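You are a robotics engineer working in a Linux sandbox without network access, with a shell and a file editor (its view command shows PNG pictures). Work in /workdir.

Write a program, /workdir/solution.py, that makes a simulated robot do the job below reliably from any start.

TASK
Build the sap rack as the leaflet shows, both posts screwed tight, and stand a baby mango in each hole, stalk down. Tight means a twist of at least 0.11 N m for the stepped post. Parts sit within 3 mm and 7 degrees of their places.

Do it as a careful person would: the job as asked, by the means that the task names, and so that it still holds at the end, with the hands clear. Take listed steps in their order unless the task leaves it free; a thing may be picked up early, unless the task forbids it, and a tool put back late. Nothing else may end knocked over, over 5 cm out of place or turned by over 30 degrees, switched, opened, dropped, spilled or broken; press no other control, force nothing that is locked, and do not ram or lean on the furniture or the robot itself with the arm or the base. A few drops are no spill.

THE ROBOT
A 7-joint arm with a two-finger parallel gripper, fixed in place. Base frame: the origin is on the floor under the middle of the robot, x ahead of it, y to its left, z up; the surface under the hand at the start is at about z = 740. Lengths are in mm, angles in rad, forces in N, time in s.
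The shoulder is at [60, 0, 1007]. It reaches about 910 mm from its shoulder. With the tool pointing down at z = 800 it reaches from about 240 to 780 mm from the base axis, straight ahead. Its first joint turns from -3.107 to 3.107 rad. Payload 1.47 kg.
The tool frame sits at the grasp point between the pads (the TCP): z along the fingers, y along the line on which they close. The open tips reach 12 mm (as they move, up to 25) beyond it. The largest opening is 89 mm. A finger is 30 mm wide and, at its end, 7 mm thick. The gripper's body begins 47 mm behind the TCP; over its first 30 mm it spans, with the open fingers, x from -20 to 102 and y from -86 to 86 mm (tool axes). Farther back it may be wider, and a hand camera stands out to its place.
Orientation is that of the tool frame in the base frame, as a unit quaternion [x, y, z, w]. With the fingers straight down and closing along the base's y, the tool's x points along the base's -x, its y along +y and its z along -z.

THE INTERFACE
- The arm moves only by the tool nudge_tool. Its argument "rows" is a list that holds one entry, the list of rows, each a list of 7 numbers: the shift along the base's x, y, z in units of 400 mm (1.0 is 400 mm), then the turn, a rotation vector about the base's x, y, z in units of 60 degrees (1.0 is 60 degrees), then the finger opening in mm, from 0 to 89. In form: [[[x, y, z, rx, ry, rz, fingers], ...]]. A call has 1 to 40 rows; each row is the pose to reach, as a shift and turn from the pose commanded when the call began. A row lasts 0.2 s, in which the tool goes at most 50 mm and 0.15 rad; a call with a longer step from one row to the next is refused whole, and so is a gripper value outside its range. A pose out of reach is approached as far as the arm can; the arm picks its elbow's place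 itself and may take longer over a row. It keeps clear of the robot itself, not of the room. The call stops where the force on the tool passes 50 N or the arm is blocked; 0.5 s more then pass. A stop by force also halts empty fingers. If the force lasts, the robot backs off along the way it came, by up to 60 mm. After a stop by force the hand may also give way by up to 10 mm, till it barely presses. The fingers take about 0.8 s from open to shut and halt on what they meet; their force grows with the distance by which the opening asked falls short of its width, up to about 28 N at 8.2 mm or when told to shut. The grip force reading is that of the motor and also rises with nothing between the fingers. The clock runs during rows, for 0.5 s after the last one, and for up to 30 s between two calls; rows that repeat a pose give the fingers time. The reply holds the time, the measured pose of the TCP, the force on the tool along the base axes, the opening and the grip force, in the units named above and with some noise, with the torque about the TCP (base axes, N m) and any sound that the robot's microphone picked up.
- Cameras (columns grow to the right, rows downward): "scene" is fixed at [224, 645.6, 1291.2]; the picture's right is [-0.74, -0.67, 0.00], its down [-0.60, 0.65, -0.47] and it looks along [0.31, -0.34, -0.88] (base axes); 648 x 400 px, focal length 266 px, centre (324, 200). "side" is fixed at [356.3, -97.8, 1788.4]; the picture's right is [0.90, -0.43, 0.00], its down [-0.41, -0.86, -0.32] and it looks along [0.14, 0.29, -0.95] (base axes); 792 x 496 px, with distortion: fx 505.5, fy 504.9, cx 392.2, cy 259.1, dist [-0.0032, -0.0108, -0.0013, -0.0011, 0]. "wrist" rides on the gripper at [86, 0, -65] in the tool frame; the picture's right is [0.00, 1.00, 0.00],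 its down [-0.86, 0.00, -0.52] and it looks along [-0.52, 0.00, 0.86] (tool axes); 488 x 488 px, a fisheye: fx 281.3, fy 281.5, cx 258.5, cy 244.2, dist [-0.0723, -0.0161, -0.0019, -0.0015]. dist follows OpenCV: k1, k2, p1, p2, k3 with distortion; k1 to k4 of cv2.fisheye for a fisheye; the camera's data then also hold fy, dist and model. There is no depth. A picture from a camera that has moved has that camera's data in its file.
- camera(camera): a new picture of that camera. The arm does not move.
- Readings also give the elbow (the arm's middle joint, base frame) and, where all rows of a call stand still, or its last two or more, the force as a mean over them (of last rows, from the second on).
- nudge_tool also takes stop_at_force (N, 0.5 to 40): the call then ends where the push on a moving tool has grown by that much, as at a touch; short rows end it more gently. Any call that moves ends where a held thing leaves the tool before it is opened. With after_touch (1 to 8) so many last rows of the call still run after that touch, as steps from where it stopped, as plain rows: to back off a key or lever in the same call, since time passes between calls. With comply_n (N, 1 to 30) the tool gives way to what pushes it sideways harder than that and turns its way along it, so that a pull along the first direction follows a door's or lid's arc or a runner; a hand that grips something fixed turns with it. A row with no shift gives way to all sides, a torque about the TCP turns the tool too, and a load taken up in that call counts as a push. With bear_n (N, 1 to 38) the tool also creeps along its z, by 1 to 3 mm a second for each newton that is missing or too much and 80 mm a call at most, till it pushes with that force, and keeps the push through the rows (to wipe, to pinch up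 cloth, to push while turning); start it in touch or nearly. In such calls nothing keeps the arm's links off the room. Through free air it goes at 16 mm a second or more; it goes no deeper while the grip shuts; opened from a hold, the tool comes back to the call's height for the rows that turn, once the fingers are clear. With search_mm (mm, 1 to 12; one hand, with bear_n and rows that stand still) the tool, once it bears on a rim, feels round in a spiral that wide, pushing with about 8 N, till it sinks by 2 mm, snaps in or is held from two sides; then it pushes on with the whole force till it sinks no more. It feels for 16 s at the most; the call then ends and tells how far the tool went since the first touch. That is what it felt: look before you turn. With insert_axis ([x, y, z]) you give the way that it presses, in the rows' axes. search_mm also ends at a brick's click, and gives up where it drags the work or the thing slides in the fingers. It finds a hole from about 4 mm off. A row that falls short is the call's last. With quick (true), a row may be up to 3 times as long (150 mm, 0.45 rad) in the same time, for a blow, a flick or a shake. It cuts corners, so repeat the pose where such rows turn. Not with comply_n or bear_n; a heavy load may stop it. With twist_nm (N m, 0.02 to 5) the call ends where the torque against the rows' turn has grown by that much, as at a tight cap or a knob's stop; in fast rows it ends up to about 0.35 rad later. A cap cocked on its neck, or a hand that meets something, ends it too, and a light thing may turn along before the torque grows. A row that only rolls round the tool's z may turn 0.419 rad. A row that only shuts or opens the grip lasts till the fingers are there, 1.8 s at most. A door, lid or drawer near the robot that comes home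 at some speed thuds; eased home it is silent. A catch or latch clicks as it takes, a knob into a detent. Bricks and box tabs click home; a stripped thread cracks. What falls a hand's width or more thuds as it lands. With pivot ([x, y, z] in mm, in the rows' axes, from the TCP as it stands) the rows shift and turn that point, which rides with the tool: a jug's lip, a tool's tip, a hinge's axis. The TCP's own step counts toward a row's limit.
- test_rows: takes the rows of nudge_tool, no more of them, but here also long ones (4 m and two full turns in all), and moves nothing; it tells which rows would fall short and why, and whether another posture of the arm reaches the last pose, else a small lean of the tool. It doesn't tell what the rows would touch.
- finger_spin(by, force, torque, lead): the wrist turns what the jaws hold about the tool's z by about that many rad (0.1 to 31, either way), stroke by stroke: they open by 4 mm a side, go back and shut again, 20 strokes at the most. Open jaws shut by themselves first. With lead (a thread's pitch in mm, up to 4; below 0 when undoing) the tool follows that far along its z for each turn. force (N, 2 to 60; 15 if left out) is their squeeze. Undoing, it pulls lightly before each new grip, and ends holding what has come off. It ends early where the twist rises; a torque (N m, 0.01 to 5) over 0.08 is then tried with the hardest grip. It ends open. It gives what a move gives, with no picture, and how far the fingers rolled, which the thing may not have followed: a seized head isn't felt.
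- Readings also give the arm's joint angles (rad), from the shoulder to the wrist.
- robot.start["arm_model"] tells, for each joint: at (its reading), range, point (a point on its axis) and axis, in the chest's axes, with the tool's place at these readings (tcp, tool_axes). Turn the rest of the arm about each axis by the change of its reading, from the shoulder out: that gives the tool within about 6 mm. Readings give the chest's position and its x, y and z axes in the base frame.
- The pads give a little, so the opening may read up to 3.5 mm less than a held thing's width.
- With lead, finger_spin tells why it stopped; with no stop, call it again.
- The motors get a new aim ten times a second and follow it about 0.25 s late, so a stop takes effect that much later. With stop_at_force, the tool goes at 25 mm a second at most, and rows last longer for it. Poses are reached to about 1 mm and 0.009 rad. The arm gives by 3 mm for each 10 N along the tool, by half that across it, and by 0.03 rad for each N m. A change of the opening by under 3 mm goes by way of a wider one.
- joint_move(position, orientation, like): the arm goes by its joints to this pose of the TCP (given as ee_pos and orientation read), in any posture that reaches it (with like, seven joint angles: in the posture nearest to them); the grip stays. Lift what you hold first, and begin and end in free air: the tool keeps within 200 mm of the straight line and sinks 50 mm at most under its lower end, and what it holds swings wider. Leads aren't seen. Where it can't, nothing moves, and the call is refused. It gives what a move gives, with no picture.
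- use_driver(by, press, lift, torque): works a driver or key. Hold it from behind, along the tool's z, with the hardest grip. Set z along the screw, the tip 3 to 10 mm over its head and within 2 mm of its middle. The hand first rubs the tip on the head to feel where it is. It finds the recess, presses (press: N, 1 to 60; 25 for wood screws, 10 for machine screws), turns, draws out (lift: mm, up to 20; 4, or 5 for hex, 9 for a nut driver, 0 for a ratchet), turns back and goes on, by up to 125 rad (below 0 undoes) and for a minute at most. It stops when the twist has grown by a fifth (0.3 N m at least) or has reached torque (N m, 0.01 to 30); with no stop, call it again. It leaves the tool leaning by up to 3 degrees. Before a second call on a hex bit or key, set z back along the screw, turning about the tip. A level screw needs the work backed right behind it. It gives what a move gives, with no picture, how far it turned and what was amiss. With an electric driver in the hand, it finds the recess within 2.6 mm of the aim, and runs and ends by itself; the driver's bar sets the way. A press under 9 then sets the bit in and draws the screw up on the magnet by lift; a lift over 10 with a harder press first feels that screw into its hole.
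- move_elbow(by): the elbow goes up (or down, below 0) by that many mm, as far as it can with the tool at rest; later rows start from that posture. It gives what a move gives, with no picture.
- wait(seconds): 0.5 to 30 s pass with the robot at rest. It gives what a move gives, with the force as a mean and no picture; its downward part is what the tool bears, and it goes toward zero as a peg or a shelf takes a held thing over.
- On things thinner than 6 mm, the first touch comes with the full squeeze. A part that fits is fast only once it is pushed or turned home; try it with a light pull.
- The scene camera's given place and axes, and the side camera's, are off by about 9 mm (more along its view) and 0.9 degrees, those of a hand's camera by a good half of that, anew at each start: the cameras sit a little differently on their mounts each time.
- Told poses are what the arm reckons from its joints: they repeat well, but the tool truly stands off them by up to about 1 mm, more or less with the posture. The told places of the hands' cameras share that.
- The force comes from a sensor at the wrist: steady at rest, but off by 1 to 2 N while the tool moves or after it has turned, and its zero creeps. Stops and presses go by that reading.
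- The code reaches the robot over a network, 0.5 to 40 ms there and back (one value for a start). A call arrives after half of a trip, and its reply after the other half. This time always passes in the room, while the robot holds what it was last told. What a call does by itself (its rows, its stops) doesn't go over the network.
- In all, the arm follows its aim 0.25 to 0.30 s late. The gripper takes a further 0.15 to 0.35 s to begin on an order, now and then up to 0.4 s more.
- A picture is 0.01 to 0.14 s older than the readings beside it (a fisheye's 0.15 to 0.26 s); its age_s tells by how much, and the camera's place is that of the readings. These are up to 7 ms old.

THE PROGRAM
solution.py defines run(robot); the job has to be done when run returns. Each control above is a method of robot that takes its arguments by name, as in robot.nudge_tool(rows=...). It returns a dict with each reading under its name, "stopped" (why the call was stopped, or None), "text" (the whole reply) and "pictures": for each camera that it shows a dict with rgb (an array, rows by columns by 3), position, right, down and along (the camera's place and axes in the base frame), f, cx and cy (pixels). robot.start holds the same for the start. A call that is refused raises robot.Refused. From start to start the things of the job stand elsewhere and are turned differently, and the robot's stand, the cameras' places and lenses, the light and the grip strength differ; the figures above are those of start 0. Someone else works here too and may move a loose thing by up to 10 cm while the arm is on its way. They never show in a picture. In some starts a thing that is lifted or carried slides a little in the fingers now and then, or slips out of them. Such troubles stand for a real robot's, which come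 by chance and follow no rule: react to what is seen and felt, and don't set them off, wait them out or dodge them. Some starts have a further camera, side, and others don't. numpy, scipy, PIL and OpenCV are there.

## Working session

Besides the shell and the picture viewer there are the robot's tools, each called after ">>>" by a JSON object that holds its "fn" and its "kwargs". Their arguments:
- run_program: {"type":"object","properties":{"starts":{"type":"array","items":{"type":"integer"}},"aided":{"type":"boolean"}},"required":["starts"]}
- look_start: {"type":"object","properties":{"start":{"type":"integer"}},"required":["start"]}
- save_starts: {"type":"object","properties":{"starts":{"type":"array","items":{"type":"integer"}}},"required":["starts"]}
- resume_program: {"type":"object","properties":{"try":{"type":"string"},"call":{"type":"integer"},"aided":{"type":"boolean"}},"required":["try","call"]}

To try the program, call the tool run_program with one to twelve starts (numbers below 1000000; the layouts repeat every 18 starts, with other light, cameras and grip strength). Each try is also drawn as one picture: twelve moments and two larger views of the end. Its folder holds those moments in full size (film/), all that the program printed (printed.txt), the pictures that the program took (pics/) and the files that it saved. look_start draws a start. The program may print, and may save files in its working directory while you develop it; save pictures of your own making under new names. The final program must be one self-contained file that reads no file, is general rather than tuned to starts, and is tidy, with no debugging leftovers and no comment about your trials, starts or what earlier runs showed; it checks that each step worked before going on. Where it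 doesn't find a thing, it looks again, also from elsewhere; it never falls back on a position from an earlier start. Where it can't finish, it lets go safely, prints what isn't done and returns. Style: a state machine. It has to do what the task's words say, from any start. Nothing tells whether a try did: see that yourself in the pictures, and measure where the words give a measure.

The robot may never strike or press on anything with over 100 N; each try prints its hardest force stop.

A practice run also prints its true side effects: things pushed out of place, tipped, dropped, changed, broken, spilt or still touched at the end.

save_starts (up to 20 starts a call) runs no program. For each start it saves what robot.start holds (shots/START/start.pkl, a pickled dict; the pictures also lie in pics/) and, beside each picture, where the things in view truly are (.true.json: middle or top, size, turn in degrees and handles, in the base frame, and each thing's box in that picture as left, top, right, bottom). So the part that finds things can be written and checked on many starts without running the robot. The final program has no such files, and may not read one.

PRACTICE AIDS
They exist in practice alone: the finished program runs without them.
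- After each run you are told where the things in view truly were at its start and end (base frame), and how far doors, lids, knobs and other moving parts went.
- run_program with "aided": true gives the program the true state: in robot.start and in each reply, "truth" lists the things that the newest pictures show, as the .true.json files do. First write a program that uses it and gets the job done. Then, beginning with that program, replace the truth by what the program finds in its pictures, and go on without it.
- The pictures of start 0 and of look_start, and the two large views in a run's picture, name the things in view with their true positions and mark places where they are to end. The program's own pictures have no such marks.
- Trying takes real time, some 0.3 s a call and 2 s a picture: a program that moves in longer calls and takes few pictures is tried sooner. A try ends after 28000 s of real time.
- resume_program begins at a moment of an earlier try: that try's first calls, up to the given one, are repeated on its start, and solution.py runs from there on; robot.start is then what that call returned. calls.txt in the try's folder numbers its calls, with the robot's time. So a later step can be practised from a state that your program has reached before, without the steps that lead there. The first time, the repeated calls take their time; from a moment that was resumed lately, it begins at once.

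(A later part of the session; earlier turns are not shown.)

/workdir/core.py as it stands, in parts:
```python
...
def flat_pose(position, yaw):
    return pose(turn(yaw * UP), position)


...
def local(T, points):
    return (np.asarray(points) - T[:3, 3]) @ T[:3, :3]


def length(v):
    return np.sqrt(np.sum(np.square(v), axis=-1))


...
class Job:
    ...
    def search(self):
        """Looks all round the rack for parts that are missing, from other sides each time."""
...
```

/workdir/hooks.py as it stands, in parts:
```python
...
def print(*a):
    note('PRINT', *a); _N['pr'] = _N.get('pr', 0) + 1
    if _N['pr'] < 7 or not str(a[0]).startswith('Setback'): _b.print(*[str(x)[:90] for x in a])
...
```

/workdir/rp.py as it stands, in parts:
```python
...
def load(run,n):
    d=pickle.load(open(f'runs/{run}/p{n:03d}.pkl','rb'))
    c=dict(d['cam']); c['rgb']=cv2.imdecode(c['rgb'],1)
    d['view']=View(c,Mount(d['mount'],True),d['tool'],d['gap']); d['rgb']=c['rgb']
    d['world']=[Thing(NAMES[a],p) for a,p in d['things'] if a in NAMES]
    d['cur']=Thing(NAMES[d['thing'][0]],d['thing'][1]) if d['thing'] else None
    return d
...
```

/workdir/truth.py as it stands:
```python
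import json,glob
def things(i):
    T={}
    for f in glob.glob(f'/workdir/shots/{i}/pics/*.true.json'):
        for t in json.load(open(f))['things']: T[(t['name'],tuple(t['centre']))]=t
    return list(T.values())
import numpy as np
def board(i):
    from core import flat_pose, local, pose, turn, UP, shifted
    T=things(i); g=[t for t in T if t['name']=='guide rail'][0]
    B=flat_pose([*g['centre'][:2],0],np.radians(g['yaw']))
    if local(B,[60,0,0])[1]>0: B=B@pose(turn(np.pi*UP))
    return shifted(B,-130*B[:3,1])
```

```bash
cd /workdir && sed -n 270,520p src/h_job.py; cat hooks.py; cat snap.py t34.py sm.sh lg.sh
```

```text
        return self.carry

    def grips(self):
        return self.arm.squeeze > 2.5 and self.arm.gap > 0.6 * HANDLING[self.thing.shape].width

    def haul(self):
        """Draws a far part nearer along the table."""
        pull = self.plan.pull
        self.way_out = shifted(self.way_out, pull)
        self.arm.shift(pull[2] * UP, step=4)
        self.arm.shift(pull * [1, 1, 0], step=5, stop_at_force=5)
        self.arm.shift(-pull[2] * UP, step=1.5, stop_at_force=2.5)
        self.let_go(self.plan.opening)
        return self.locate

    def see_in_hand(self):
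        """Measures how the part sits in the fingers now. Gives the picture."""
        thing, view = self.thing, self.arm.look()
        seen = fit_in_hand(thing.shape, self.hold, view, self.arm.gap, self.world.things)
        thing.likeness = seen.likeness
        if not self.grips() or seen.likeness < 0.7 * self.SURE:
            raise Setback(f'the {thing.shape.name} is not seen in the fingers')
        thing.pose = view.tool @ inverse(self.hold)
        if max(length(seen.at - thing.at), 35 * length(turn_between(thing.pose, seen.pose))) > HANDLING[thing.shape].doubt:
            thing.pose, self.hold = seen.pose, inverse(seen.pose) @ view.tool
        return view

    def carry(self):
        """Brings the part over its goal, planning anew if it has slid in the fingers."""
        thing = self.thing
        self.see_in_hand()
        for _ in range(3):
            planned = self.hold
            options = [self.site.placing(thing, planned, self.arm.joints, seated) for seated in (True, False)]
            if not any(options):
                break
            visit, self.goal = min(filter(None, options), key=lambda option: option[0].cost)
            self.travel(visit)
            view = self.see_in_hand()
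            if length(planned[:3, 3] - self.hold[:3, 3]) < 2.5 and length(turn_between(planned, self.hold)) < 0.07:
                self.aim(view, visit.way)
                return self.set_down if self.goal.seat is None else {POST: self.screw, MANGO: self.stand}.get(thing.shape, self.slip_on)
        raise Setback(f'the {thing.shape.name} cannot be brought to its place')

    def aim(self, view, way):
        """Sets the part right above its goal, going by the picture."""
        rack = self.site.rack
        on_rack = inverse(rack.pose) @ self.goal.pose
        if self.goal.seat is not None and self.thing.shape not in (REST, GUIDE):     # a rail hides the rack
            others = self.world.things + [self.thing]
            fit([rack], [view], [held_near(rack.pose, 0.3, 0.0005, 0.001, 0.2)], (3, 2), others)
            rack.likeness = likeness(rack, [view], others)
            self.rack_in_doubt = rack.likeness < 0.6 * self.SURE
            if self.rack_in_doubt:
                raise Setback('the rack is not seen under the hand')
        self.goal.pose = rack.pose @ on_rack
        self.expect(self.arm.move(shifted(self.goal.pose, way) @ self.hold, step=5))
        self.way_out = self.arm.pose

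    # ------------------------------------------------------------ states: putting parts in

    def above_goal(self):
        return (self.arm.pose @ inverse(self.hold))[2, 3] - self.goal.pose[2, 3]

    def move_part(self, height, step, aside=(0, 0, 0), **options):
        """Brings the part to `height` above its goal."""
        stopped = self.arm.move(shifted(self.goal.pose, height * UP + aside) @ self.hold, step, **options)
        if not self.grips():
            raise Setback(f'the {self.thing.shape.name} slipped out')
        return stopped

    def lower(self, free, end, force):
        """Goes down to `free` mm above the goal, then slowly on to `end` or till the part touches."""
        for height, step in ((free + 10, 5), (free, 5), (end, 1.6)):
            if self.move_part(height, step, stop_at_force=force if height == end else 4):
                break

    def feel_in(self, home, force):
        """Presses the part down, and while it stays over `home` mm high, tries again a little aside."""
        for radius, bearing in [(0, 0)] + list(itertools.product((1.8, 3.6), degrees(0, 180, 60, 240, 120, 300))):
            aside = radius * turn(bearing * UP) @ self.site.rack.pose[:3, 1]
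            if self.above_goal() > home and radius:
                self.move_part(self.above_goal() + 5, 2, aside)
            if self.above_goal() > home:
                self.move_part(-4, 1.6, aside, stop_at_force=force)
        if self.above_goal() > home:
            raise Setback(f'the {self.thing.shape.name} does not go down to its place')

    def let_go(self, opening):
        self.thing.pose = self.arm.pose @ inverse(self.hold)
        self.world.things.append(self.thing)
        self.hold = None
        self.arm.fingers(opening, rows=4)
        self.back_out()

    def set_down(self):
        """Rests the part where it is easier to take up again."""
        self.lower(8, -4, 2.5)
        self.let_go(HANDLING[self.thing.shape].opening)
        return self.locate

    def screw(self):
        """Feels the post onto its stud and screws it tight."""
        self.lower(14, 0, 2.5)
        self.feel_in(5.5, 6)
        if self.above_goal() < 0.5:
            raise Setback('the post did not meet its stud')
        self.thing.pose = self.arm.pose @ inverse(self.hold)
        centred = hand_down(place(self.thing.pose, (0, 0, 70)), heading(-self.arm.pose[:3, 0]))
        self.arm.fingers(32)
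        self.arm.move(centred, step=3)
        self.hold = inverse(self.thing.pose) @ self.arm.pose
        self.way_out = shifted(centred, 60 * UP)
        tight = any('torque' in (self.arm.call('finger_spin', by=25, force=20, torque=0.2, lead=1.0) or '') for _ in range(4))
        self.let_go(HANDLING[POST].release)
        if not tight:
            raise Setback('the post did not come tight')
        return self.check

    def slip_on(self):
        """Lowers a rail over the posts."""
        self.lower(Post.HEIGHT + 3 - self.thing.shape.seat, -4, 2.5)
        self.feel_in(2.5, 5)
        self.let_go(HANDLING[self.thing.shape].release)
        return self.check

    def stand(self):
        """Lowers a mango into its hole as far as the fingers can go, and lets it slide home."""
        self.lower(25, 0, 2.5)
        if self.above_goal() > 12:
            raise Setback('the mango met something on its way into the hole')
        self.let_go(self.arm.gap + 7)
        self.thing.pose = seated_mango(self.goal.seat, spin_in(self.goal.seat, self.thing))
        return self.check_mango

    def straighten(self):
        """Eases a leaning mango up in its hole, turns it upright and seats it again."""
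        seat = self.site.nearest_seat(self.thing)
        self.goal = Goal(seated_mango(seat, spin_in(seat, self.thing)), 0, seat)
        self.arm.shift(6 * UP, step=2)
        self.move_part(7, 2)
        self.move_part(5, 1)
        self.move_part(-2, 0.7, stop_at_force=1.2)
        self.way_out = shifted(self.arm.pose, 60 * UP)
        self.let_go(self.arm.gap + 10)
        return self.check_mango

    # ------------------------------------------------------------ states: checking and ending

    def in_place(self, thing):
        seat = self.site.nearest_seat(thing)
        return length(thing.at - seat[:3, 3]) < 2.6 and angle_between(thing.axis, seat[:3, 2]) < np.radians(6.3)

    def accept(self, thing):
        self.site.rack.riders.append(thing)
        self.follow_rack(self.views)
        self.planner.whim = 0.0
        return self.choose

    def check(self):
        """Looks whether a post or a rail sits in its place, and where the rack is now."""
        thing, rack, others = self.thing, self.site.rack, self.world.things
        seat = inverse(rack.pose) @ self.goal.seat
        self.arm.fingers(89, rows=1)
        self.views = self.look_at_rack()
        if thing.shape is not POST:
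            self.follow_rack(self.views)
            fit([thing], self.views, [held_near(thing.pose, 5, 0.1, 0.3)], (8, 4, 2), others)
            thing.likeness = likeness(thing, self.views, others)
            if thing.likeness < self.SURE or not self.in_place(thing):
                raise Setback(f'the {thing.shape.name} does not sit right')
        thing.pose = rack.pose @ seat
        return self.accept(thing)

    def check_mango(self):
        """Looks whether a mango stands upright in its hole."""
        mango = self.thing
        self.arm.fingers(89, rows=1)
        self.views = self.look_at([mango.at + 15 * UP] * 2, 150)
        self.follow_rack(self.views)
        if settle_in_seat(mango, self.site.nearest_seat(mango), self.views, self.world.things) < self.SURE:
            self.world.things.remove(mango)
            raise Setback('the mango is not seen in its hole')
        if not self.in_place(mango) and mango.straightenings < 3:
            mango.straightenings += 1
            self.plan = self.site.by_the_top(mango, self.arm.joints)
            if self.plan:
                return self.grasp
        return self.accept(mango)

    def inspect(self):
        """Has a last look at the whole rack, and lifts the hand clear."""
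        rack = self.site.rack
        self.views = self.look_at([place(rack.pose, (x, 0, 90)) for x in (-110, 0, 110)], 170)
        if not self.follow_rack(self.views):
            raise Setback('the rack is not where it was')
        for mango in [rider for rider in rack.riders if rider.shape is MANGO and not rider.inspected]:
            mango.inspected, self.thing = True, mango
            if likeness(mango, best_views(mango, self.views, self.world.things, 2), self.world.things) < 0.75 * self.SURE:
                rack.riders.remove(mango)
                return self.check_mango
        self.arm.shift(60 * UP)
        askew = sum(not self.in_place(thing) for thing in rack.riders)
        print(f'The sap rack is built and filled, but {askew} mango(es) still lean.' if askew else 'The sap rack is built and filled.')
        return None

    def recover(self):
        """Gets the hand clear after a setback, and takes the work up again."""
        if self.thing:
            self.thing.setbacks += 1
        if self.hold is not None and not self.grips():
            return self.find_dropped
        self.back_out()
        if self.hold is not None:
            return self.put_back if self.rack_in_doubt or self.thing.setbacks % 3 == 0 else self.carry
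        return self.choose if self.arm.mount.known else self.survey

    def put_back(self):
        """Returns the part in the hand to where it was taken from."""
        pick = self.plan.pick
        self.travel(pick)
        self.way_out = pick.hover
        self.arm.move(self.taken_at, step=4, stop_at_force=3)
        self.let_go(self.plan.opening)
        return self.choose

    def find_dropped(self):
        """Looks for a part that has left the fingers, round the place below them."""
        shape, spot = self.thing.shape, [*self.arm.pose[:2, 3], TABLE + 30]
        self.hold = None
        self.arm.fingers(self.arm.gap)
        self.back_out()
        self.arm.fingers(89, rows=1)
        self.views = self.look_at([np.array(spot)] * 3, 240)
        self.follow_rack(self.views)
        self.take_stock(self.views, spot, shape.size + 260, (shape,), self.SURE)
        return self.choose

    def give_up(self):
        """Puts down what is held, gets the hand clear and tells what is left to do."""
        missing = [shape.name for shape, _ in self.site.open_seats()] if self.site else ['everything']
        print('Not done. Still to be put in place:', ', '.join(missing))
        if self.hold is not None and self.grips():
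            self.back_out()
            self.put_back()
        return None


def run(robot):
    Job(robot).run()


# ================================================================ development hooks
import time as _time, pickle as _pickle, builtins as _b, traceback as _tb
np.set_printoptions(precision=1, suppress=True, linewidth=200)
_f = open('log.txt', 'a'); _N = {'calls': 0, 'pics': 0, 'truth': [], 'job': None}
def note(*a): _b.print(*a, file=_f, flush=True)
def print(*a):
    note('PRINT', *a); _N['pr'] = _N.get('pr', 0) + 1
    if _N['pr'] < 7 or not str(a[0]).startswith('Setback'): _b.print(*[str(x)[:90] for x in a])
def _tr(thing):
    c = {REST: (0, 0, 9), GUIDE: (0, 0, 9), TRAY: (0, 0, 8), POST: (0, 0, 51), LEAFLET: (0, 96.5, 132.5)}.get(thing.shape, (0, 0, 0))
    c = place(thing.pose, c); name = {LEAFLET: 'sap rack leaflet'}.get(thing.shape, thing.shape.name)
    k = 2 if thing.shape in (POST, MANGO) else 0; d = thing.pose[:3, k] * (-1 if thing.shape is MANGO else 1)
    s = f'{name[-6:]} {c} y{np.degrees(heading(d)):.1f} e{np.degrees(np.arcsin(d[2])):.1f} lk{thing.likeness:.2f}'
    T = [t for t in _N['truth'] if t['name'] == name]
    if T:
        t = min(T, key=lambda t: length(t['centre'] - c))
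        s += f" | err {c - t['centre']} true y{t['yaw']:.0f} t{t['tilt']}"
    return s
class _Robot:
    def __init__(s, r): s.r, s.start, s.Refused = r, r.start, r.Refused
    def __getattr__(s, name):
        def f(**k):
            _N['calls'] += 1; o = {a: b for a, b in k.items() if a not in ('rows', 'like', 'position', 'orientation', 'camera', 'seconds')}
            try: r = getattr(s.r, name)(**k)
            except s.Refused as e: note(f'  #{_N["calls"]} {name} REFUSED', e, k if name == 'joint_move' else ''); raise
            if r.get('truth'): _N['truth'] = r['truth']
            if name == 'camera':
                _N['pics'] += 1; j = _N['job']; c = dict(r['pictures']['wrist']); c['rgb'] = cv2.imencode('.png', c['rgb'])[1]
                _pickle.dump(dict(cam=c, tool=j.arm.pose, gap=j.arm.gap, mount=j.arm.mount.correction, truth=r.get('truth'), hold=j.hold, thing=j.thing and (j.thing.shape.name, j.thing.pose),
                    things=[(t.shape.name, t.pose) for t in j.world.things]), open(f'p{_N["pics"]:03d}.pkl', 'wb'))
                note(f'  #{_N["calls"]} pic {_N["pics"]}')
            elif name != 'wait':
                x = {a: b for a, b in r.items() if a not in _KEYS and not a.startswith('stopped')}
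                like = f' dq{np.abs(np.array(k["like"]) - r["joint angles"]).max():.2f} J{np.array(r["joint angles"])}' if name == 'joint_move' else ''
                note(f'  #{_N["calls"]} {name[:6]} t{r["time"]:.0f} {np.array(r["ee_pos"])} F{np.array(r.get("mean force", r["contact_force"]))} g{r["finger_gap"]}/{r["gripper_force"]}{like}', o or '', r['stopped'] or '', x or '')
            return r
        return f
_KEYS = ['stopped', 'text', 'time', 'ee_pos', 'orientation', 'contact_force', 'wrist_torque', 'finger_gap', 'gripper_force', 'joint angles', 'elbow', 'chest position', 'chest axes', 'pictures', 'truth', 'mean force', "joints allow a turn about the tool's z of"]
def _wrap(name):
    f = getattr(Job, name)
    def g(self, *a, **k):
        t0 = _time.process_time()
        if name not in ('see_in_hand', 'aim'): note(f'== {name} after #{_N["calls"]}')
        if name in ('choose', 'recover', 'carry', 'locate', 'check_mango') and self.site: _save(self, name)
        try: return f(self, *a, **k)
        finally:
            if name in ('calibrate', 'map_out', 'search', 'find_dropped'):
                note('   mount', self.arm.mount.correction[:3, 3], np.degrees(turn_between(pose(), self.arm.mount.correction)))
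                for t in self.world.things:
                    if t.shape.name != 'slab' or t.shape is SHIRTS: note('   ', _tr(t))
            elif name in ('locate', 'see_in_hand', 'check', 'check_mango', 'grasp', 'straighten'):
                note(f'   >{name}', _tr(self.thing))
                if name == 'locate' and self.plan: note(f'   plan cost {self.plan.cost:.1f} slant {np.degrees(np.arccos(np.clip(-self.plan.hold[2, 2], -1, 1))):.0f} roll {np.degrees(np.arcsin(self.plan.pick.tool[2, 1])):.0f} cam {self.plan.hold[2, 0] < 0} pull {self.plan.pull}')
                if name == 'see_in_hand' and self.hold is not None: X = inverse(self.hold); note('   inhand', X[:3, 3], np.degrees(turn_between(inverse(self.plan.hold), X)))
                if name[:5] == 'check': note('   >rack', _tr(self.site.rack), 'local', local(self.site.rack.pose, self.thing.at), np.degrees(self.thing.axis[:2]))
            elif name == 'aim': note('   goal', self.goal.pose[:3, 3], _tr(self.site.rack))
            if _time.process_time() - t0 > 8: note(f'   cpu {_time.process_time() - t0:.0f}s')
    setattr(Job, name, g)
for _n in 'survey calibrate map_out search choose locate grasp haul see_in_hand carry aim set_down screw slip_on stand check check_mango inspect recover give_up straighten put_back find_rack find_dropped'.split():
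    if hasattr(Job, _n): _wrap(_n)
_SH = {'rest': REST, 'guide': GUIDE, 'tray': TRAY, 'post': POST, 'mango': MANGO, 'leaflet': LEAFLET, 'board': BOARD, 'shirts': SHIRTS}
def _save(j, state):
    import os
    fn = f's_{_N["calls"]:04d}.pkl'
    if os.path.exists(fn): return
    things = list(j.world.things); extra = [t for t in (j.thing, j.site.board) if t is not None and t not in things]; al = things + extra
    def key(sh): return next((k for k, v in _SH.items() if v is sh), None) or (*sh.half, sh.height, sh.berth)
    p = j.plan
    _pickle.dump(dict(time=j.arm.reading['time'], ee=j.arm.reading['ee_pos'], state=state, calls=_N['calls'], pics=_N['pics'], mount=j.arm.mount.correction, opening=j.arm.opening, n=len(things),
        things=[(key(t.shape), {k: v for k, v in vars(t).items() if k not in ('shape', 'riders')}) for t in al], rack=al.index(j.site.rack), board=al.index(j.site.board),
        riders=[al.index(t) for t in j.site.rack.riders], thing=al.index(j.thing) if j.thing else None, camera=j.arm.camera,
        plan=p and (vars(p.pick), p.hold, p.opening, p.cost, p.pull), plain={k: v for k, v in vars(j).items() if v is None or isinstance(v, (int, float, np.ndarray))}), open(fn, 'wb'))
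def _load(j, start):
    import glob
    for fn in sorted(glob.glob('/workdir/runs/*/s_*.pkl'))[::-1]:
        d = _pickle.load(open(fn, 'rb'))
        if abs(d['time'] - start['time']) < 0.3 and length(np.subtract(d['ee'], start['ee_pos'])) < 1: break
    else: raise RuntimeError('no snapshot')
    note('RESUMED', fn); al = []
    for k, v in d['things']:
        t = Thing(_SH[k] if isinstance(k, str) else Slab(*k), v['pose']); vars(t).update(v); al.append(t)
    vars(j).update({k: v for k, v in d['plain'].items() if k in vars(j)}); j.setbacks = 0
    j.world.things = al[:d['n']]; j.site = Site(j.planner, al[d['rack']]); j.site.board = al[d['board']]; j.site.rack.riders = [al[k] for k in d['riders']]
    j.thing = None if d['thing'] is None else al[d['thing']]
    if d['plan']: j.plan = Transfer(j.thing, Visit(**d['plan'][0]), *d['plan'][1:])
    j.arm.mount.correction, j.arm.mount.known, j.arm.opening, j.arm.camera = d['mount'], True, d['opening'], d['camera']
    _N['calls'], _N['pics'] = d['calls'], d['pics']
    real = j.survey
    def first(): j.survey = real; return globals().get('experiment', lambda j, s: s)(j, getattr(j, d['state']))
    j.survey = first
def run(robot):
    _N['truth'] = robot.start.get('truth') or []
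    Job.MOST_SETBACKS = 8
    r = _Robot(robot)
    if robot.start['time'] > 0.5:
        import glob
        r.start = dict(robot.start); r.start['pictures'] = _pickle.load(open('/workdir/shots/0/start.pkl', 'rb'))['pictures']
    j = _N['job'] = Job(r)
    try:
        if robot.start['time'] > 0.5: _load(j, robot.start)
        j.run()
    except Exception: note(_tb.format_exc()); _b.print('CRASH', _tb.format_exc()[-400:])
    note('END', _N['calls'], 'calls', _N['pics'], 'pics', j.setbacks, 'setbacks', f'cpu {_time.process_time():.0f}')
from core import *
import pickle,glob,time
np.set_printoptions(precision=1, suppress=True, linewidth=200)
_SH = {'rest': REST, 'guide': GUIDE, 'tray': TRAY, 'post': POST, 'mango': MANGO, 'leaflet': LEAFLET, 'board': BOARD, 'shirts': SHIRTS}
def snap(run,call):
    d=pickle.load(open(f'runs/{run}/s_{call:04d}.pkl','rb')); st=pickle.load(open(f'shots/{int(run.split("start")[1])%18}/start.pkl','rb'))
    al=[]
    for k,v in d['things']:
        t=Thing(_SH[k] if isinstance(k,str) else Slab(*k),v['pose']); vars(t).update(v); al.append(t)
    W=World(); W.things=al[:d['n']]; P=Planner(Kinematics(st),W); S=Site(P,al[d['rack']]); S.board=al[d['board']]; S.rack.riders=[al[k] for k in d['riders']]
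    return S,(None if d['thing'] is None else al[d['thing']]),d
Q=np.array([0.8,0,0,1.9,0,1.1,0])
def why(S,t,holds,opening):
    P=S.planner; H=HANDLING[t.shape]
    tools=np.array([t.pose@h@w for h,c in holds for w in (pose(),HALF_TURN)]); wr=P.kinematics.within_reach(tools)
    print(' holds',len(tools),'reach',wr.sum()); ok=wr.copy(); allt=S.world.things
    for o in [None]+list(allt):
        S.world.things=[o] if o else []
        r=np.minimum(P.hand_room(tools,hand_balls(opening),(),1.0),P.hand_room(tools,hand_balls(round(H.width)),[t],1.0))
        if o is None: base=wr&(r>=3.5); print('  floor ok',base.sum())
        elif (base&(r<3.5)).any(): print('  ',o.shape.name,o.at.round(),'kills',(base&(r<3.5)).sum())
        ok&=r>=3.5
    S.world.things=allt
    pk=S.picks(t,holds,opening,Q); print(' free',ok.sum(),'picks',len(pk))
    for p in pk[:6]:
        hold=inverse(t.pose)@p.tool; print('   slant %.0f cost %.0f'%(np.degrees(np.arccos(-hold[2,2])),p.cost),[(lambda x:x and round(x[0].cost))(S.placing(t,hold,p.joints,s)) for s in (True,False)])
from snap import *
for run,c in (('024_start34',125),('024_start50',82)):
    S,t,d=snap(run,c); print(run,t.at,local(S.board.pose,t.middle)); why(S,t,HANDLING[POST].holds(t),46)
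#!/bin/bash
# summary of runs: states sequence + checks
for d in /workdir/runs/$1*; do f=$d/log.txt; echo "--- $(basename $d): $(tail -1 $f)"
grep -n '^==\|PRINT' $f | sed 's/ after #[0-9]*//; s/== //; s/PRINT Setback//' | grep -v ':choose\|:grasp\|:carry\|:survey\|:calibrate\|:recover' | cut -c1-70| sed 's/check_mango/cm/; s/locate/L/; s/straighten/STR/' | tr '\n' ' '; echo
[ -n "$2" ] && grep -A1 '>check_mango' $f | grep -v '^--' | sed 's/.*lk\(....\) | err \(.*\) true y.* t\(.*\)/\1 \2 t\3/' | paste - - | sed 's/\t.*local/ local/; s/  */ /g'
done
#!/bin/bash
# lg.sh run from to : condensed log
f=$(ls -d /workdir/runs/$1*|head -1)/log.txt
sed -n "${2:-1},${3:-9999}p" $f | grep -v ' pic [0-9]*$x' | sed -e "s/the force on the tool changed by as much as was asked; the commanded pose now lies on the row's line, as far along as the tool got/FSTOP/; s/; the commanded pose is now the measured one//; s/{'stop_at_force': \([0-9.]*\)}/sf\1/; s/{'by': 25, 'force': 20, 'torque': 0.2, 'lead': 1.0}//; s/  */ /g" | cut -c1-${W:-200}
```

```bash
cd /workdir && cat t24.py | head -30; python3 t24.py 024 | head -60
```

```text
import re,glob,sys,pickle
from core import *
np.set_printoptions(precision=1, suppress=True, linewidth=200)
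def taxis(t):
    y,p=np.radians(t['yaw']),np.radians(t['tilt']); return t
for pre in sys.argv[1:]:
  for f in sorted(glob.glob('runs/'+pre+'*/log.txt')):
    L=open(f).read().split('\n'); run=f[:-8]; pic=0
    for i,l in enumerate(L):
        m=re.search(r'pic (\d+)$',l)
        if m: pic=int(m[1])
        if l.startswith('   goal'): goal=np.array(re.findall(r'[-\d.]+',l[l.index('['):l.index(']')]),float)
        if l.startswith('== stand '):
            d=pickle.load(open(f'{run}/p{pic:03d}.pkl','rb')); e=pickle.load(open(f'{run}/p{pic+1:03d}.pkl','rb'))
            est=d['tool']@inverse(d['hold'])
            T=lambda d,at:min([t for t in d['truth'] if t['name']=='baby mango'],key=lambda t:length(np.array(t['centre'])-at))
            t0=T(d,est[:3,3]); t1=T(e,goal*[1,1,0]+[0,0,820])
            tray=[t for t in e['truth'] if t['name']=='drip tray'][0]; F=flat_pose(tray['centre'],np.radians(tray['yaw']))
            p=local(F,t1['centre']); seat=place(F,[76*np.round(p[0]/76),0,p[2]])
            H=flat_pose([0,0,0],heading(d['tool'][:3,2]))   # x: away from the hand
            X=inverse(d['hold'])
            print(run[5:],pic,'pitch %.0f roll %.0f'%(np.degrees(np.arccos(-d['tool'][2,2])),np.degrees(np.arcsin(d['tool'][2,1]))),'bend %4.0f'%np.degrees(heading(local(H,est[:3,0]))),'rise %.1f'%(local(H,est[:3,3]-place(d['tool'],[0,0,finger_reach(50)-8.5]))[0]),
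               'fall %.0f'%(goal[2]-820),'true-est',local(H,t0['centre']-est[:3,3]),'goal-seat',local(H,goal-seat)[:2],'t',t0['tilt'],'-> end',local(H,t1['centre']-seat)[:2],t1['tilt'])
024_start23 54 pitch 62 roll -2 bend   93 rise -2.8 fall 35 true-est [-0.7  0.4 -0.5] goal-seat [ 0.3 -1.7] t 87 -> end [-0.7 -1.3] 90
024_start23 62 pitch 67 roll -2 bend   91 rise -2.9 fall 34 true-est [-1.4  0.7 -0.4] goal-seat [-0.9 -1.2] t 84 -> end [-1.  -0.3] 90
024_start23 70 pitch 63 roll 2 bend   90 rise -3.1 fall 34 true-est [-1.2 -0.   0.6] goal-seat [-0.6 -1.6] t 87 -> end [-4.  -3.1] 95
024_start23 82 pitch 62 roll -3 bend   89 rise -2.9 fall 35 true-est [-0.6  0.7 -0.1] goal-seat [ 0.6 -2. ] t 86 -> end [-1.  -0.2] 93
024_start23 96 pitch 62 roll -2 bend   90 rise -2.9 fall 35 true-est [-1.8 -0.  -1.2] goal-seat [-0.4 -2. ] t 86 -> end [-1. -0.] 92
024_start31 66 pitch 62 roll 2 bend   92 rise -2.7 fall 34 true-est [-1.5  0.3 -0.9] goal-seat [ 0.6 -1.6] t 86 -> end [-3.7 -0. ] 95
024_start31 78 pitch 63 roll -2 bend   92 rise -2.4 fall 35 true-est [-1.7  0.7 -1.1] goal-seat [ 0.2 -1.2] t 86 -> end [-3.8  0.4] 95
024_start31 90 pitch 62 roll -2 bend   90 rise -2.4 fall 34 true-est [-1.   0.4  0.1] goal-seat [ 0.8 -1.3] t 86 -> end [0.5 0.6] 90
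024_start31 99 pitch 69 roll 2 bend  104 rise 4.0 fall 37 true-est [-1.5 -0.   4.3] goal-seat [ 1.1 -1.5] t 84 -> end [ 5.1 -0.3] 84
024_start31 111 pitch 72 roll -2 bend   78 rise 1.8 fall 40 true-est [-0.7  0.3  0. ] goal-seat [ 0.2 -1.6] t 79 -> end [ 5.3 -2.8] 79
024_start40 62 pitch 62 roll 2 bend   92 rise -2.3 fall 35 true-est [-1.1  0.5 -0.4] goal-seat [-0.  -0.1] t 87 -> end [-1.   0.2] 93
024_start40 70 pitch 67 roll -2 bend   91 rise -2.1 fall 35 true-est [-0.1 -0.2 -0.3] goal-seat [ 0.5 -2. ] t 83 -> end [ 1.2 -0.7] 88
024_start40 78 pitch 63 roll 2 bend   93 rise -3.5 fall 34 true-est [-1.8  0.1 -0.9] goal-seat [-0.2 -0.6] t 86 -> end [-2.   0.9] 93
024_start40 91 pitch 64 roll -2 bend   89 rise -3.6 fall 31 true-est [1.1 0.1 0.8] goal-seat [-0.7 -2.3] t 87 -> end [-0.8 -2.7] 94
024_start40 109 pitch 58 roll -2 bend   92 rise -1.3 fall 35 true-est [-0.8  0.3  0. ] goal-seat [ 0.2 -2.1] t 89 -> end [ 0.7 -1.2] 89
024_start42 48 pitch 63 roll 2 bend   91 rise -3.1 fall 35 true-est [-1.4 -0.4 -0.4] goal-seat [ 1.2 -1.4] t 86 -> end [ 0.1 -2.1] 91
024_start42 60 pitch 62 roll -2 bend   94 rise -3.2 fall 35 true-est [-1.8  0.4 -0.5] goal-seat [ 0.8 -1.5] t 87 -> end [-3.4 -2.6] 97
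024_start42 72 pitch 58 roll 2 bend   95 rise -0.9 fall 35 true-est [-1.1  1.  -0.1] goal-seat [ 0.7 -1.9] t 90 -> end [0.1 0.4] 93
024_start42 84 pitch 57 roll -3 bend   67 rise -3.8 fall 35 true-est [-2.2  0.2  0.4] goal-seat [-0.6 -1.5] t 87 -> end [ 2.9 -0.5] 86
024_start42 106 pitch 49 roll -3 bend  111 rise -0.6 fall 34 true-est [-4.5 -0.6  2.1] goal-seat [ 1.3 -1.3] t 87 -> end [0. 0.] 91
024_start46 48 pitch 63 roll -2 bend   92 rise -2.9 fall 34 true-est [-1.6 -0.5 -0.3] goal-seat [ 0.2 -1.5] t 87 -> end [-1.6 -1.9] 91
024_start46 60 pitch 57 roll 2 bend   92 rise -0.8 fall 35 true-est [-1.5 -0.2 -0.7] goal-seat [ 0.1 -1.9] t 90 -> end [ 0.8 -0.1] 91
024_start46 68 pitch 57 roll -2 bend   94 rise -0.9 fall 35 true-est [-1.9  0.1 -0.3] goal-seat [ 0.2 -1.3] t 90 -> end [0. 0.] 91
024_start46 83 pitch 62 roll -2 bend   92 rise -2.5 fall 34 true-est [-0.8  1.  -0. ] goal-seat [ 0.2 -1.7] t 87 -> end [-0.9 -0.9] 94
024_start46 95 pitch 72 roll -3 bend  107 rise 5.6 fall 41 true-est [-3.7 -0.6 -0.1] goal-seat [ 0.5 -1.7] t 77 -> end [ 7.  -0.9] 75
```

```bash
cd /workdir && ls runs/024_start23 | grep -v '^p[0-9]\|^s_'; cat runs/024_start23/printed.txt; ls runs | tr '\n' ' '; df -h /workdir | tail -1; cat t13.py
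```

```text
calls.txt
film
film.png
log.txt
pics
printed.txt
solution.py
The sap rack is built and filled.
002_start4 003_start5 004_start5 005_start5 006_start5 007_start5 008_start15 009_start12 010_start22 010_start24 010_start28 010_start30 010_start32 010_start35 011_start5 012_start5 013_start5 014_start0 015_start0 016_start0 017_start1 017_start2 018_start1 019_start1 019_start2 020_start10 020_start3 020_start4 020_start6 021_start6 022_start6 023_start16 024_start23 024_start26 024_start31 024_start34 024_start40 024_start42 024_start46 024_start50 /dev/vda        252G  3.9G   78G   5% /
from dev import *
from truth import things, board
import sys
LEAF={3:(-41,319,4),5:(50,311,5)}
for s in (22,24,28,30,32,35):
    t=[t for t in load(f'runs/010_start{s}')['truth'] if 'leaf' in t['name']][0]; B=board(s-18); l=local(B,t['centre'])
    LEAF[s-18]=(l[0],l[1],t['yaw']-np.degrees(heading(B[:3,0])))
def setup(i):
    st=pickle.load(open(f'shots/{i}/start.pkl','rb')); W=World(); P=Planner(Kinematics(st),W); B=board(i)
    T=[true_thing(t) for t in things(i) if t['name'] in('baby mango','stepped post','rest rail','guide rail')]
    for t in T:
        if t.shape is POST and t.axis[2]<.5:
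            d=turn(UP*LY)@t.axis*[1,1,0]; t.pose=flat_pose([*(t.at+51*t.axis)[:2],740],heading(d))@STANCES[POST][1].rest
    rack=Thing(TRAY,shifted(B,748*UP)); S=Site(P,rack)
    u,v,y=LEAF.get(i,(0,315,0) if i!=13 else (50,320,0))
    W.things=T+[rack,S.board,Thing(LEAFLET,B@flat_pose([u,v,740],np.radians(y))@pose(position=(0,-96.5,0))),Thing(SHIRTS,B@pose(position=(-620,230,740))),
        Thing(Slab(65,65,330),pose(position=(60,0,740))),Thing(Slab(900,150,400),B@pose(position=(0,590,740)))]
    return S,B
if __name__=='__main__':
  LY=float(sys.argv[2]) if len(sys.argv)>2 else 0
  for i in eval(sys.argv[1]):
    S,B=setup(i); q=np.array([0.3,0,0,1.9,0,1.1,0]); out=f'{i}:'; n=0
    while S.open_seats() and n<16:
        n+=1; shape=S.open_seats()[0][0]; t0=time.time()
        loose=sorted([t for t in S.world.of(shape) if t not in S.rack.riders],key=lambda t:length(t.at-S.shoulder))
        for t in loose:
            t.came_from=t.at; X=S.transfer(t,q)
            if X: break
        if not X: print('  FAIL',shape.name,[local(B,t.at).round() for t in loose]); break
        pick,hold=X.pick,X.hold
        if X.pull is not None: t.pose=shifted(t.pose,X.pull*[1,1,0]+[0,0,771-t.at[2]]); out+=f' | HAUL {pick.cost:.0f} w{MANGO.width_between(hold):.0f}'; continue
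        opts=[o for o in (S.placing(t,hold,pick.joints,s) for s in (True,False)) if o]; v,g=min(opts,key=lambda o:o[0].cost)
        S.world.things.remove(t); balls=np.vstack([hand_balls(round(HANDLING[shape].width)),np.c_[local(hold,shape.skin),np.zeros(len(shape.skin))]])
        try: r=S.planner.route(pick.joints,v.joints,balls); top=S.planner.kinematics.forward(np.array(r))[0][:,2,3].max()
        except Setback: r=[]; top=0
        S.world.things.append(t)
        out+=f" | {shape.name.split()[-1][0]}{np.degrees(np.arccos(-hold[2,2])):.0f} {pick.cost+v.cost:.0f}{'' if g.seat is not None else 'S'} L{len(r)} {top:.0f}"
        t.pose=g.pose; q=v.joints
        if g.seat is not None: t.pose=pose(g.pose[:3,:3],g.seat[:3,3]); S.rack.riders.append(t)
    print(out)
```

```bash
cd /workdir && ./sm.sh 024_start23 1; ./sm.sh 024_start31 1; ./sm.sh 024_start4 1
```

```text
--- 024_start23: END 490 calls 101 pics 0 setbacks cpu 84
30:map_out 46:L 75:screw 85:check 94:L 132:set_down 138:L 167:screw 177:check 186:L 215:slip_on 221:check 230:L 260:slip_on 266:check 275:L 305:stand 311:cm 320:L 352:stand 358:cm 367:L 398:stand 404:cm 421:STR 429:cm 438:L 470:stand 476:cm 485:L 517:set_down 523:L 558:stand 564:cm 573:inspect 581:PRINT The sap rack is built and filled. 
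0.84 [-1.6 -0.4 -1.6] t90 local [ 0. -0.3 72.3] [-0.9 -2.6]
0.81 [-0.8 0.1 -2.9] t90 local [-151.7 -1. 71.6] [1.6 2.3]
0.79 [-0.5 0.4 -1.9] t95 local [148.5 1.8 72.5] [4. 1.6]
0.86 [-0.2 1. -0.6] t90 local [150.9 0.4 72.6] [ 1.4 -2. ]
0.80 [-1.1 -0.1 -1.2] t93 local [-75.2 0.3 72.2] [ 0.2 -5.2]
0.72 [-0.9 -0.5 -1.8] t92 local [76.9 -0.2 72.7] [ 0.6 -4.2]
--- 024_start31: END 575 calls 116 pics 3 setbacks cpu 87
32:map_out 48:L 77:screw 106:: the stepped post does not go down to its place. 119:screw 130:check 139:L 153:: the stepped post may have been moved. 157:L 199:: the stepped post cannot be brought to its place. 215:set_down 221:L 258:screw 267:check 276:L 305:slip_on 311:check 320:L 350:slip_on 356:check 365:L 399:stand 405:cm 423:STR 431:cm 440:L 473:stand 479:cm 496:STR 504:cm 513:L 545:stand 551:cm 560:L 594:stand 600:cm 618:STR 626:cm 635:L 666:stand 672:cm 681:inspect 689:PRINT The sap rack is built and filled, but 1 mango(es) still lean 
0.90 [ 0.4 0.1 -1.2] t95 local [-77.1 -3.5 72.2] [-6.4 2. ]
0.96 [ 0.3 0.5 -0.8] t90 local [-76.1 -0.5 72.7] [-1. 3.2]
0.86 [ 0.5 -0.5 -1.1] t95 local [-153.2 -3.7 71.8] [-6.1 1.7]
0.94 [ 0.2 -0.2 -0.7] t91 local [-151.8 -1.4 72.5] [-2.5 2.5]
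0.86 [ 0.7 -0. -1.1] t90 local [75.7 0.3 71.9] [-1.7 5. ]
0.86 [-0.1 -0.6 -1.1] t84 local [153.3 3.8 73.1] [3.7 5.9]
0.79 [ 0.9 0.5 -1.5] t90 local [152.5 -0. 72.5] [-3. 1.1]
0.86 [ 0.9 -0.4 -1.9] t79 local [ 5.1 3.5 71.2] [8.8 3.1]
--- 024_start40: END 578 calls 119 pics 0 setbacks cpu 88
29:map_out 45:L 75:screw 90:check 99:L 131:set_down 137:L 171:set_down 177:L 206:screw 217:check 226:L 266:slip_on 272:check 281:L 311:slip_on 318:check 327:L 359:stand 365:cm 375:L 405:stand 411:cm 420:L 452:stand 458:cm 476:STR 484:cm 493:L 527:stand 533:cm 550:STR 558:cm 567:L 604:set_down 610:L 641:stand 647:cm 656:inspect 663:cm 672:inspect 680:PRINT The sap rack is built and filled. 
0.91 [-0.6 -0. -1.1] t93 local [76.8 -1.1 72.6] [-3.8 4. ]
0.90 [-0.4 0.1 -0.3] t88 local [-152.5 -1.1 72.7] [-2.5 -4.1]
0.92 [-0. -0.4 -0.7] t93 local [152. -1.5 73.3] [-2.2 6.4]
0.88 [-1. 0.1 -0.6] t90 local [153.5 -0.3 73.4] [0.4 2.8]
0.88 [ 0.2 -0.3 -1.3] t94 local [-76.9 2.6 72.8] [ 2.9 -1.9]
0.95 [-0.3 -0. -1.8] t90 local [-77. 0.3 72.5] [-1. -2.1]
0.89 [ 0.3 0.3 -0.1] t89 local [-0.4 -0.4 72.9] [ 0.7 -3.1]
0.90 [-0.5 -0.4 -0.5] t90 local [76.4 0.1 72.5] [-1.3 6.1]
--- 024_start42: END 640 calls 130 pics 1 setbacks cpu 121
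31:map_out 47:L 76:screw 87:check 96:L 129:screw 139:check 148:L 177:slip_on 183:check 192:L 224:slip_on 230:check 239:L 271:stand 277:cm 295:STR 303:cm 312:L 343:stand 349:cm 366:STR 374:cm 383:L 415:stand 421:cm 431:L 457:haul 463:L 494:stand 500:cm 517:STR 525:cm 534:L 559:: the fingers missed the baby mango. 563:L 584:haul 590:L 603:L 635:stand 641:cm 650:inspect 657:cm 666:inspect 673:cm 690:STR 698:cm 707:inspect 714:cm 723:inspect 731:PRINT The sap rack is built and filled. 
0.78 [ 0.1 -1.2 -1.2] t91 local [-149.2 -1.6 73.2] [-4.6 -0.6]
0.89 [ 0.5 0.6 -1.5] t88 local [-151.4 1.5 72.6] [-1.3 3.2]
0.81 [-0.2 -0.8 -1.5] t97 local [79.1 -4.3 72.3] [-3.2 -6.3]
0.74 [-0.1 0.1 -1.8] t91 local [76.6 0. 72. ] [-1.8 0.6]
0.89 [ 0.2 -0.7 -1.4] t93 local [-76.2 -1.1 72.6] [-5.4 0.4]
0.82 [ 0.7 -0.2 -1.9] t86 local [151.5 2.5 72.3] [-0.8 5.2]
0.69 [ 1.1 0.7 -2.2] t88 local [152.4 0.4 71.8] [-1. 2.3]
0.75 [-0.3 0.1 -1.7] t91 local [-0.8 -0.9 72.1] [-4.9 2.4]
0.76 [ 0.5 -0.2 -0.8] t90 local [-151.3 0.4 73.3] [-2. 3.5]
0.76 [ 0.2 -0.4 -2. ] t94 local [-76.4 -2.6 72.1] [-6.2 -1.1]
0.76 [ 0.7 -0.2 -1.2] t89 local [-76.2 0.7 71.7] [-3. 2.7]
0.73 [ 1.1 0.2 -2.2] t87 local [152.2 0.8 71.4] [-1.5 4.4]
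--- 024_start46: END 604 calls 127 pics 0 setbacks cpu 100
31:map_out 47:L 76:screw 86:check 95:L 124:screw 143:check 152:L 181:slip_on 187:check 196:L 226:slip_on 232:check 241:L 273:stand 279:cm 296:STR 304:cm 313:L 349:stand 355:cm 365:L 396:stand 402:cm 411:L 446:set_down 452:L 483:stand 489:cm 498:L 516:haul 522:L 551:stand 557:cm 574:STR 582:cm 591:inspect 598:cm 615:STR 623:cm 632:inspect 639:cm 648:inspect 655:cm 672:STR 680:cm 689:inspect 697:PRINT The sap rack is built and filled. 
0.81 [ 0.9 -0.8 -2.9] t91 local [-150.1 -2.3 71.5] [-1. 1.1]
0.81 [ 0.8 -0.4 -0.6] t91 local [-151.3 -1.1 72.8] [-1.7 2.6]
0.85 [-0.2 -1. -0.3] t91 local [-75.6 -0.2 73.1] [-1.1 3.3]
0.81 [ 0.6 -1.3 -1.7] t91 local [ 0.6 -0.8 71.9] [-2.5 3.8]
0.77 [-0.7 -1.2 -1.8] t94 local [76.7 -2.3 72.9] [-4.9 -1.2]
0.77 [ 0.7 -0.1 -1.9] t75 local [151.4 7. 76.7] [ 5.4 11.4]
0.81 [ 1.1 0.1 -1.6] t90 local [153.5 0.7 72.9] [-5.1 0.2]
0.83 [ 1.1 -0.9 -1.8] t93 local [-152.8 -2.3 71.6] [-5.6 4.6]
0.81 [ 0.7 0. -0.4] t88 local [-150.4 0.4 72.7] [0.9 2.3]
0.84 [ 0.9 -1.2 -2. ] t90 local [-76.1 -0.5 71.5] [-2.5 4.1]
0.78 [ 0. -0.6 -1.3] t92 local [-1.5 -1.3 72.3] [-5.4 5.6]
0.76 [ 0.3 -1. -0.4] t90 local [ 1. -0.6 72.8] [-2.5 2.7]
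```

```bash
cd /workdir && cat > t37.py <<'E'
import re,glob,sys,pickle
from core import *
np.set_printoptions(precision=1, suppress=True, linewidth=200)
for run in sorted(glob.glob('runs/'+sys.argv[1]+'*')):
    L=open(run+'/log.txt').read().split('\n'); info={}; t=0; st=''
    for l in L:
        m=re.search(r' t(\d+) \[',l)
        if m: t=int(m[1])
        if l.startswith('== '): st=l.split()[1]
        m=re.search(r'pic (\d+)$',l)
        if m: info[int(m[1])]=(t,st)
    tr={}; F=None
    for k in sorted(info):
        d=pickle.load(open(f'{run}/p{k:03d}.pkl','rb'))
        for x in d['truth'] or []:
            if x['name']=='drip tray': F=flat_pose(x['centre'],np.radians(x['yaw']))
        for x in d['truth'] or []:
            if x['name']=='baby mango' and 810<x['centre'][2]<828 and F is not None:
                p=local(F,x['centre']); s=int(np.round(p[0]/76)); o=p[:2]-[76*s,0]
                if length(o)>15: continue
                h=tr.setdefault(s,[])
                if not h or length(o-h[-1][1])>0.45: h.append((info[k],o,x['tilt']))
    print(run[5:],'end',t)
    for s,h in tr.items(): print('  ',s,' '.join(f'{a[0]}{a[1][:3]}:{o[0]:.1f},{o[1]:.1f}' for a,o,_ in h))
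E
python3 t37.py 024_start4; python3 t37.py 024_start23;  python3 t37.py 024_start31
```

```text
024_start40 end 977
   1 601che:0.0,-1.0 693car:0.0,-0.0 899loc:-1.0,-0.0
   -2 661che:-1.0,-1.0
   2 717che:-1.0,-2.0 750che:1.0,-0.0 808che:1.0,-1.0
   -1 808che:-2.0,2.0 839che:-2.0,0.0
   0 946che:-1.0,-1.0
024_start42 end 1111
   -2 502che:2.1,-0.0 535che:0.7,1.4 595che:1.4,2.1 628che:0.7,1.4
   1 595che:3.2,-2.8 628che:1.1,0.7 807che:0.4,0.0
   -1 685che:-0.4,-0.0 758loc:-0.4,-1.4 783car:0.3,-2.1 1011che:-0.4,-1.4 1078che:-0.4,1.4
   2 807che:-0.7,2.8 839che:0.7,0.0 1078che:0.0,0.7
   0 1011che:0.0,0.0 1078che:-0.7,-0.7
024_start46 end 1049
   -2 514che:1.4,-2.1 547che:0.7,-1.4 607che:-0.0,-0.7 732loc:-0.7,-1.4 918che:-1.4,-2.1 969che:2.1,-0.0
   -1 607che:0.3,0.7 669che:-0.4,-0.0 885che:0.3,-0.7 969che:-0.4,-0.0
   0 669che:0.0,0.0 918che:-0.7,-0.7 1034che:1.4,0.0
   1 783che:1.1,-0.7 836loc:1.8,-1.4 862car:1.1,-0.7 885che:1.1,-2.1 969che:0.4,-1.4
   2 885che:-0.7,7.1 918che:1.4,0.7
024_start23 end 894
   0 551che:-1.0,1.0 613che:-1.0,0.0 671che:-1.0,1.0 803car:0.0,1.0
   -2 613che:0.0,-1.0
   2 671che:-4.0,3.0 704che:-1.0,1.0
   -1 766che:0.0,1.0
   1 877che:0.0,1.0
024_start31 end 977
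   -1 619che:-1.1,-3.5 654che:0.3,-0.7 866che:-0.4,-0.0
   -2 716che:-1.4,-3.5 748che:0.7,-1.4
   1 809che:-0.3,0.7 962che:-0.3,2.1
   2 866che:1.4,4.9 902che:0.7,0.0
   0 962che:4.2,4.2
```

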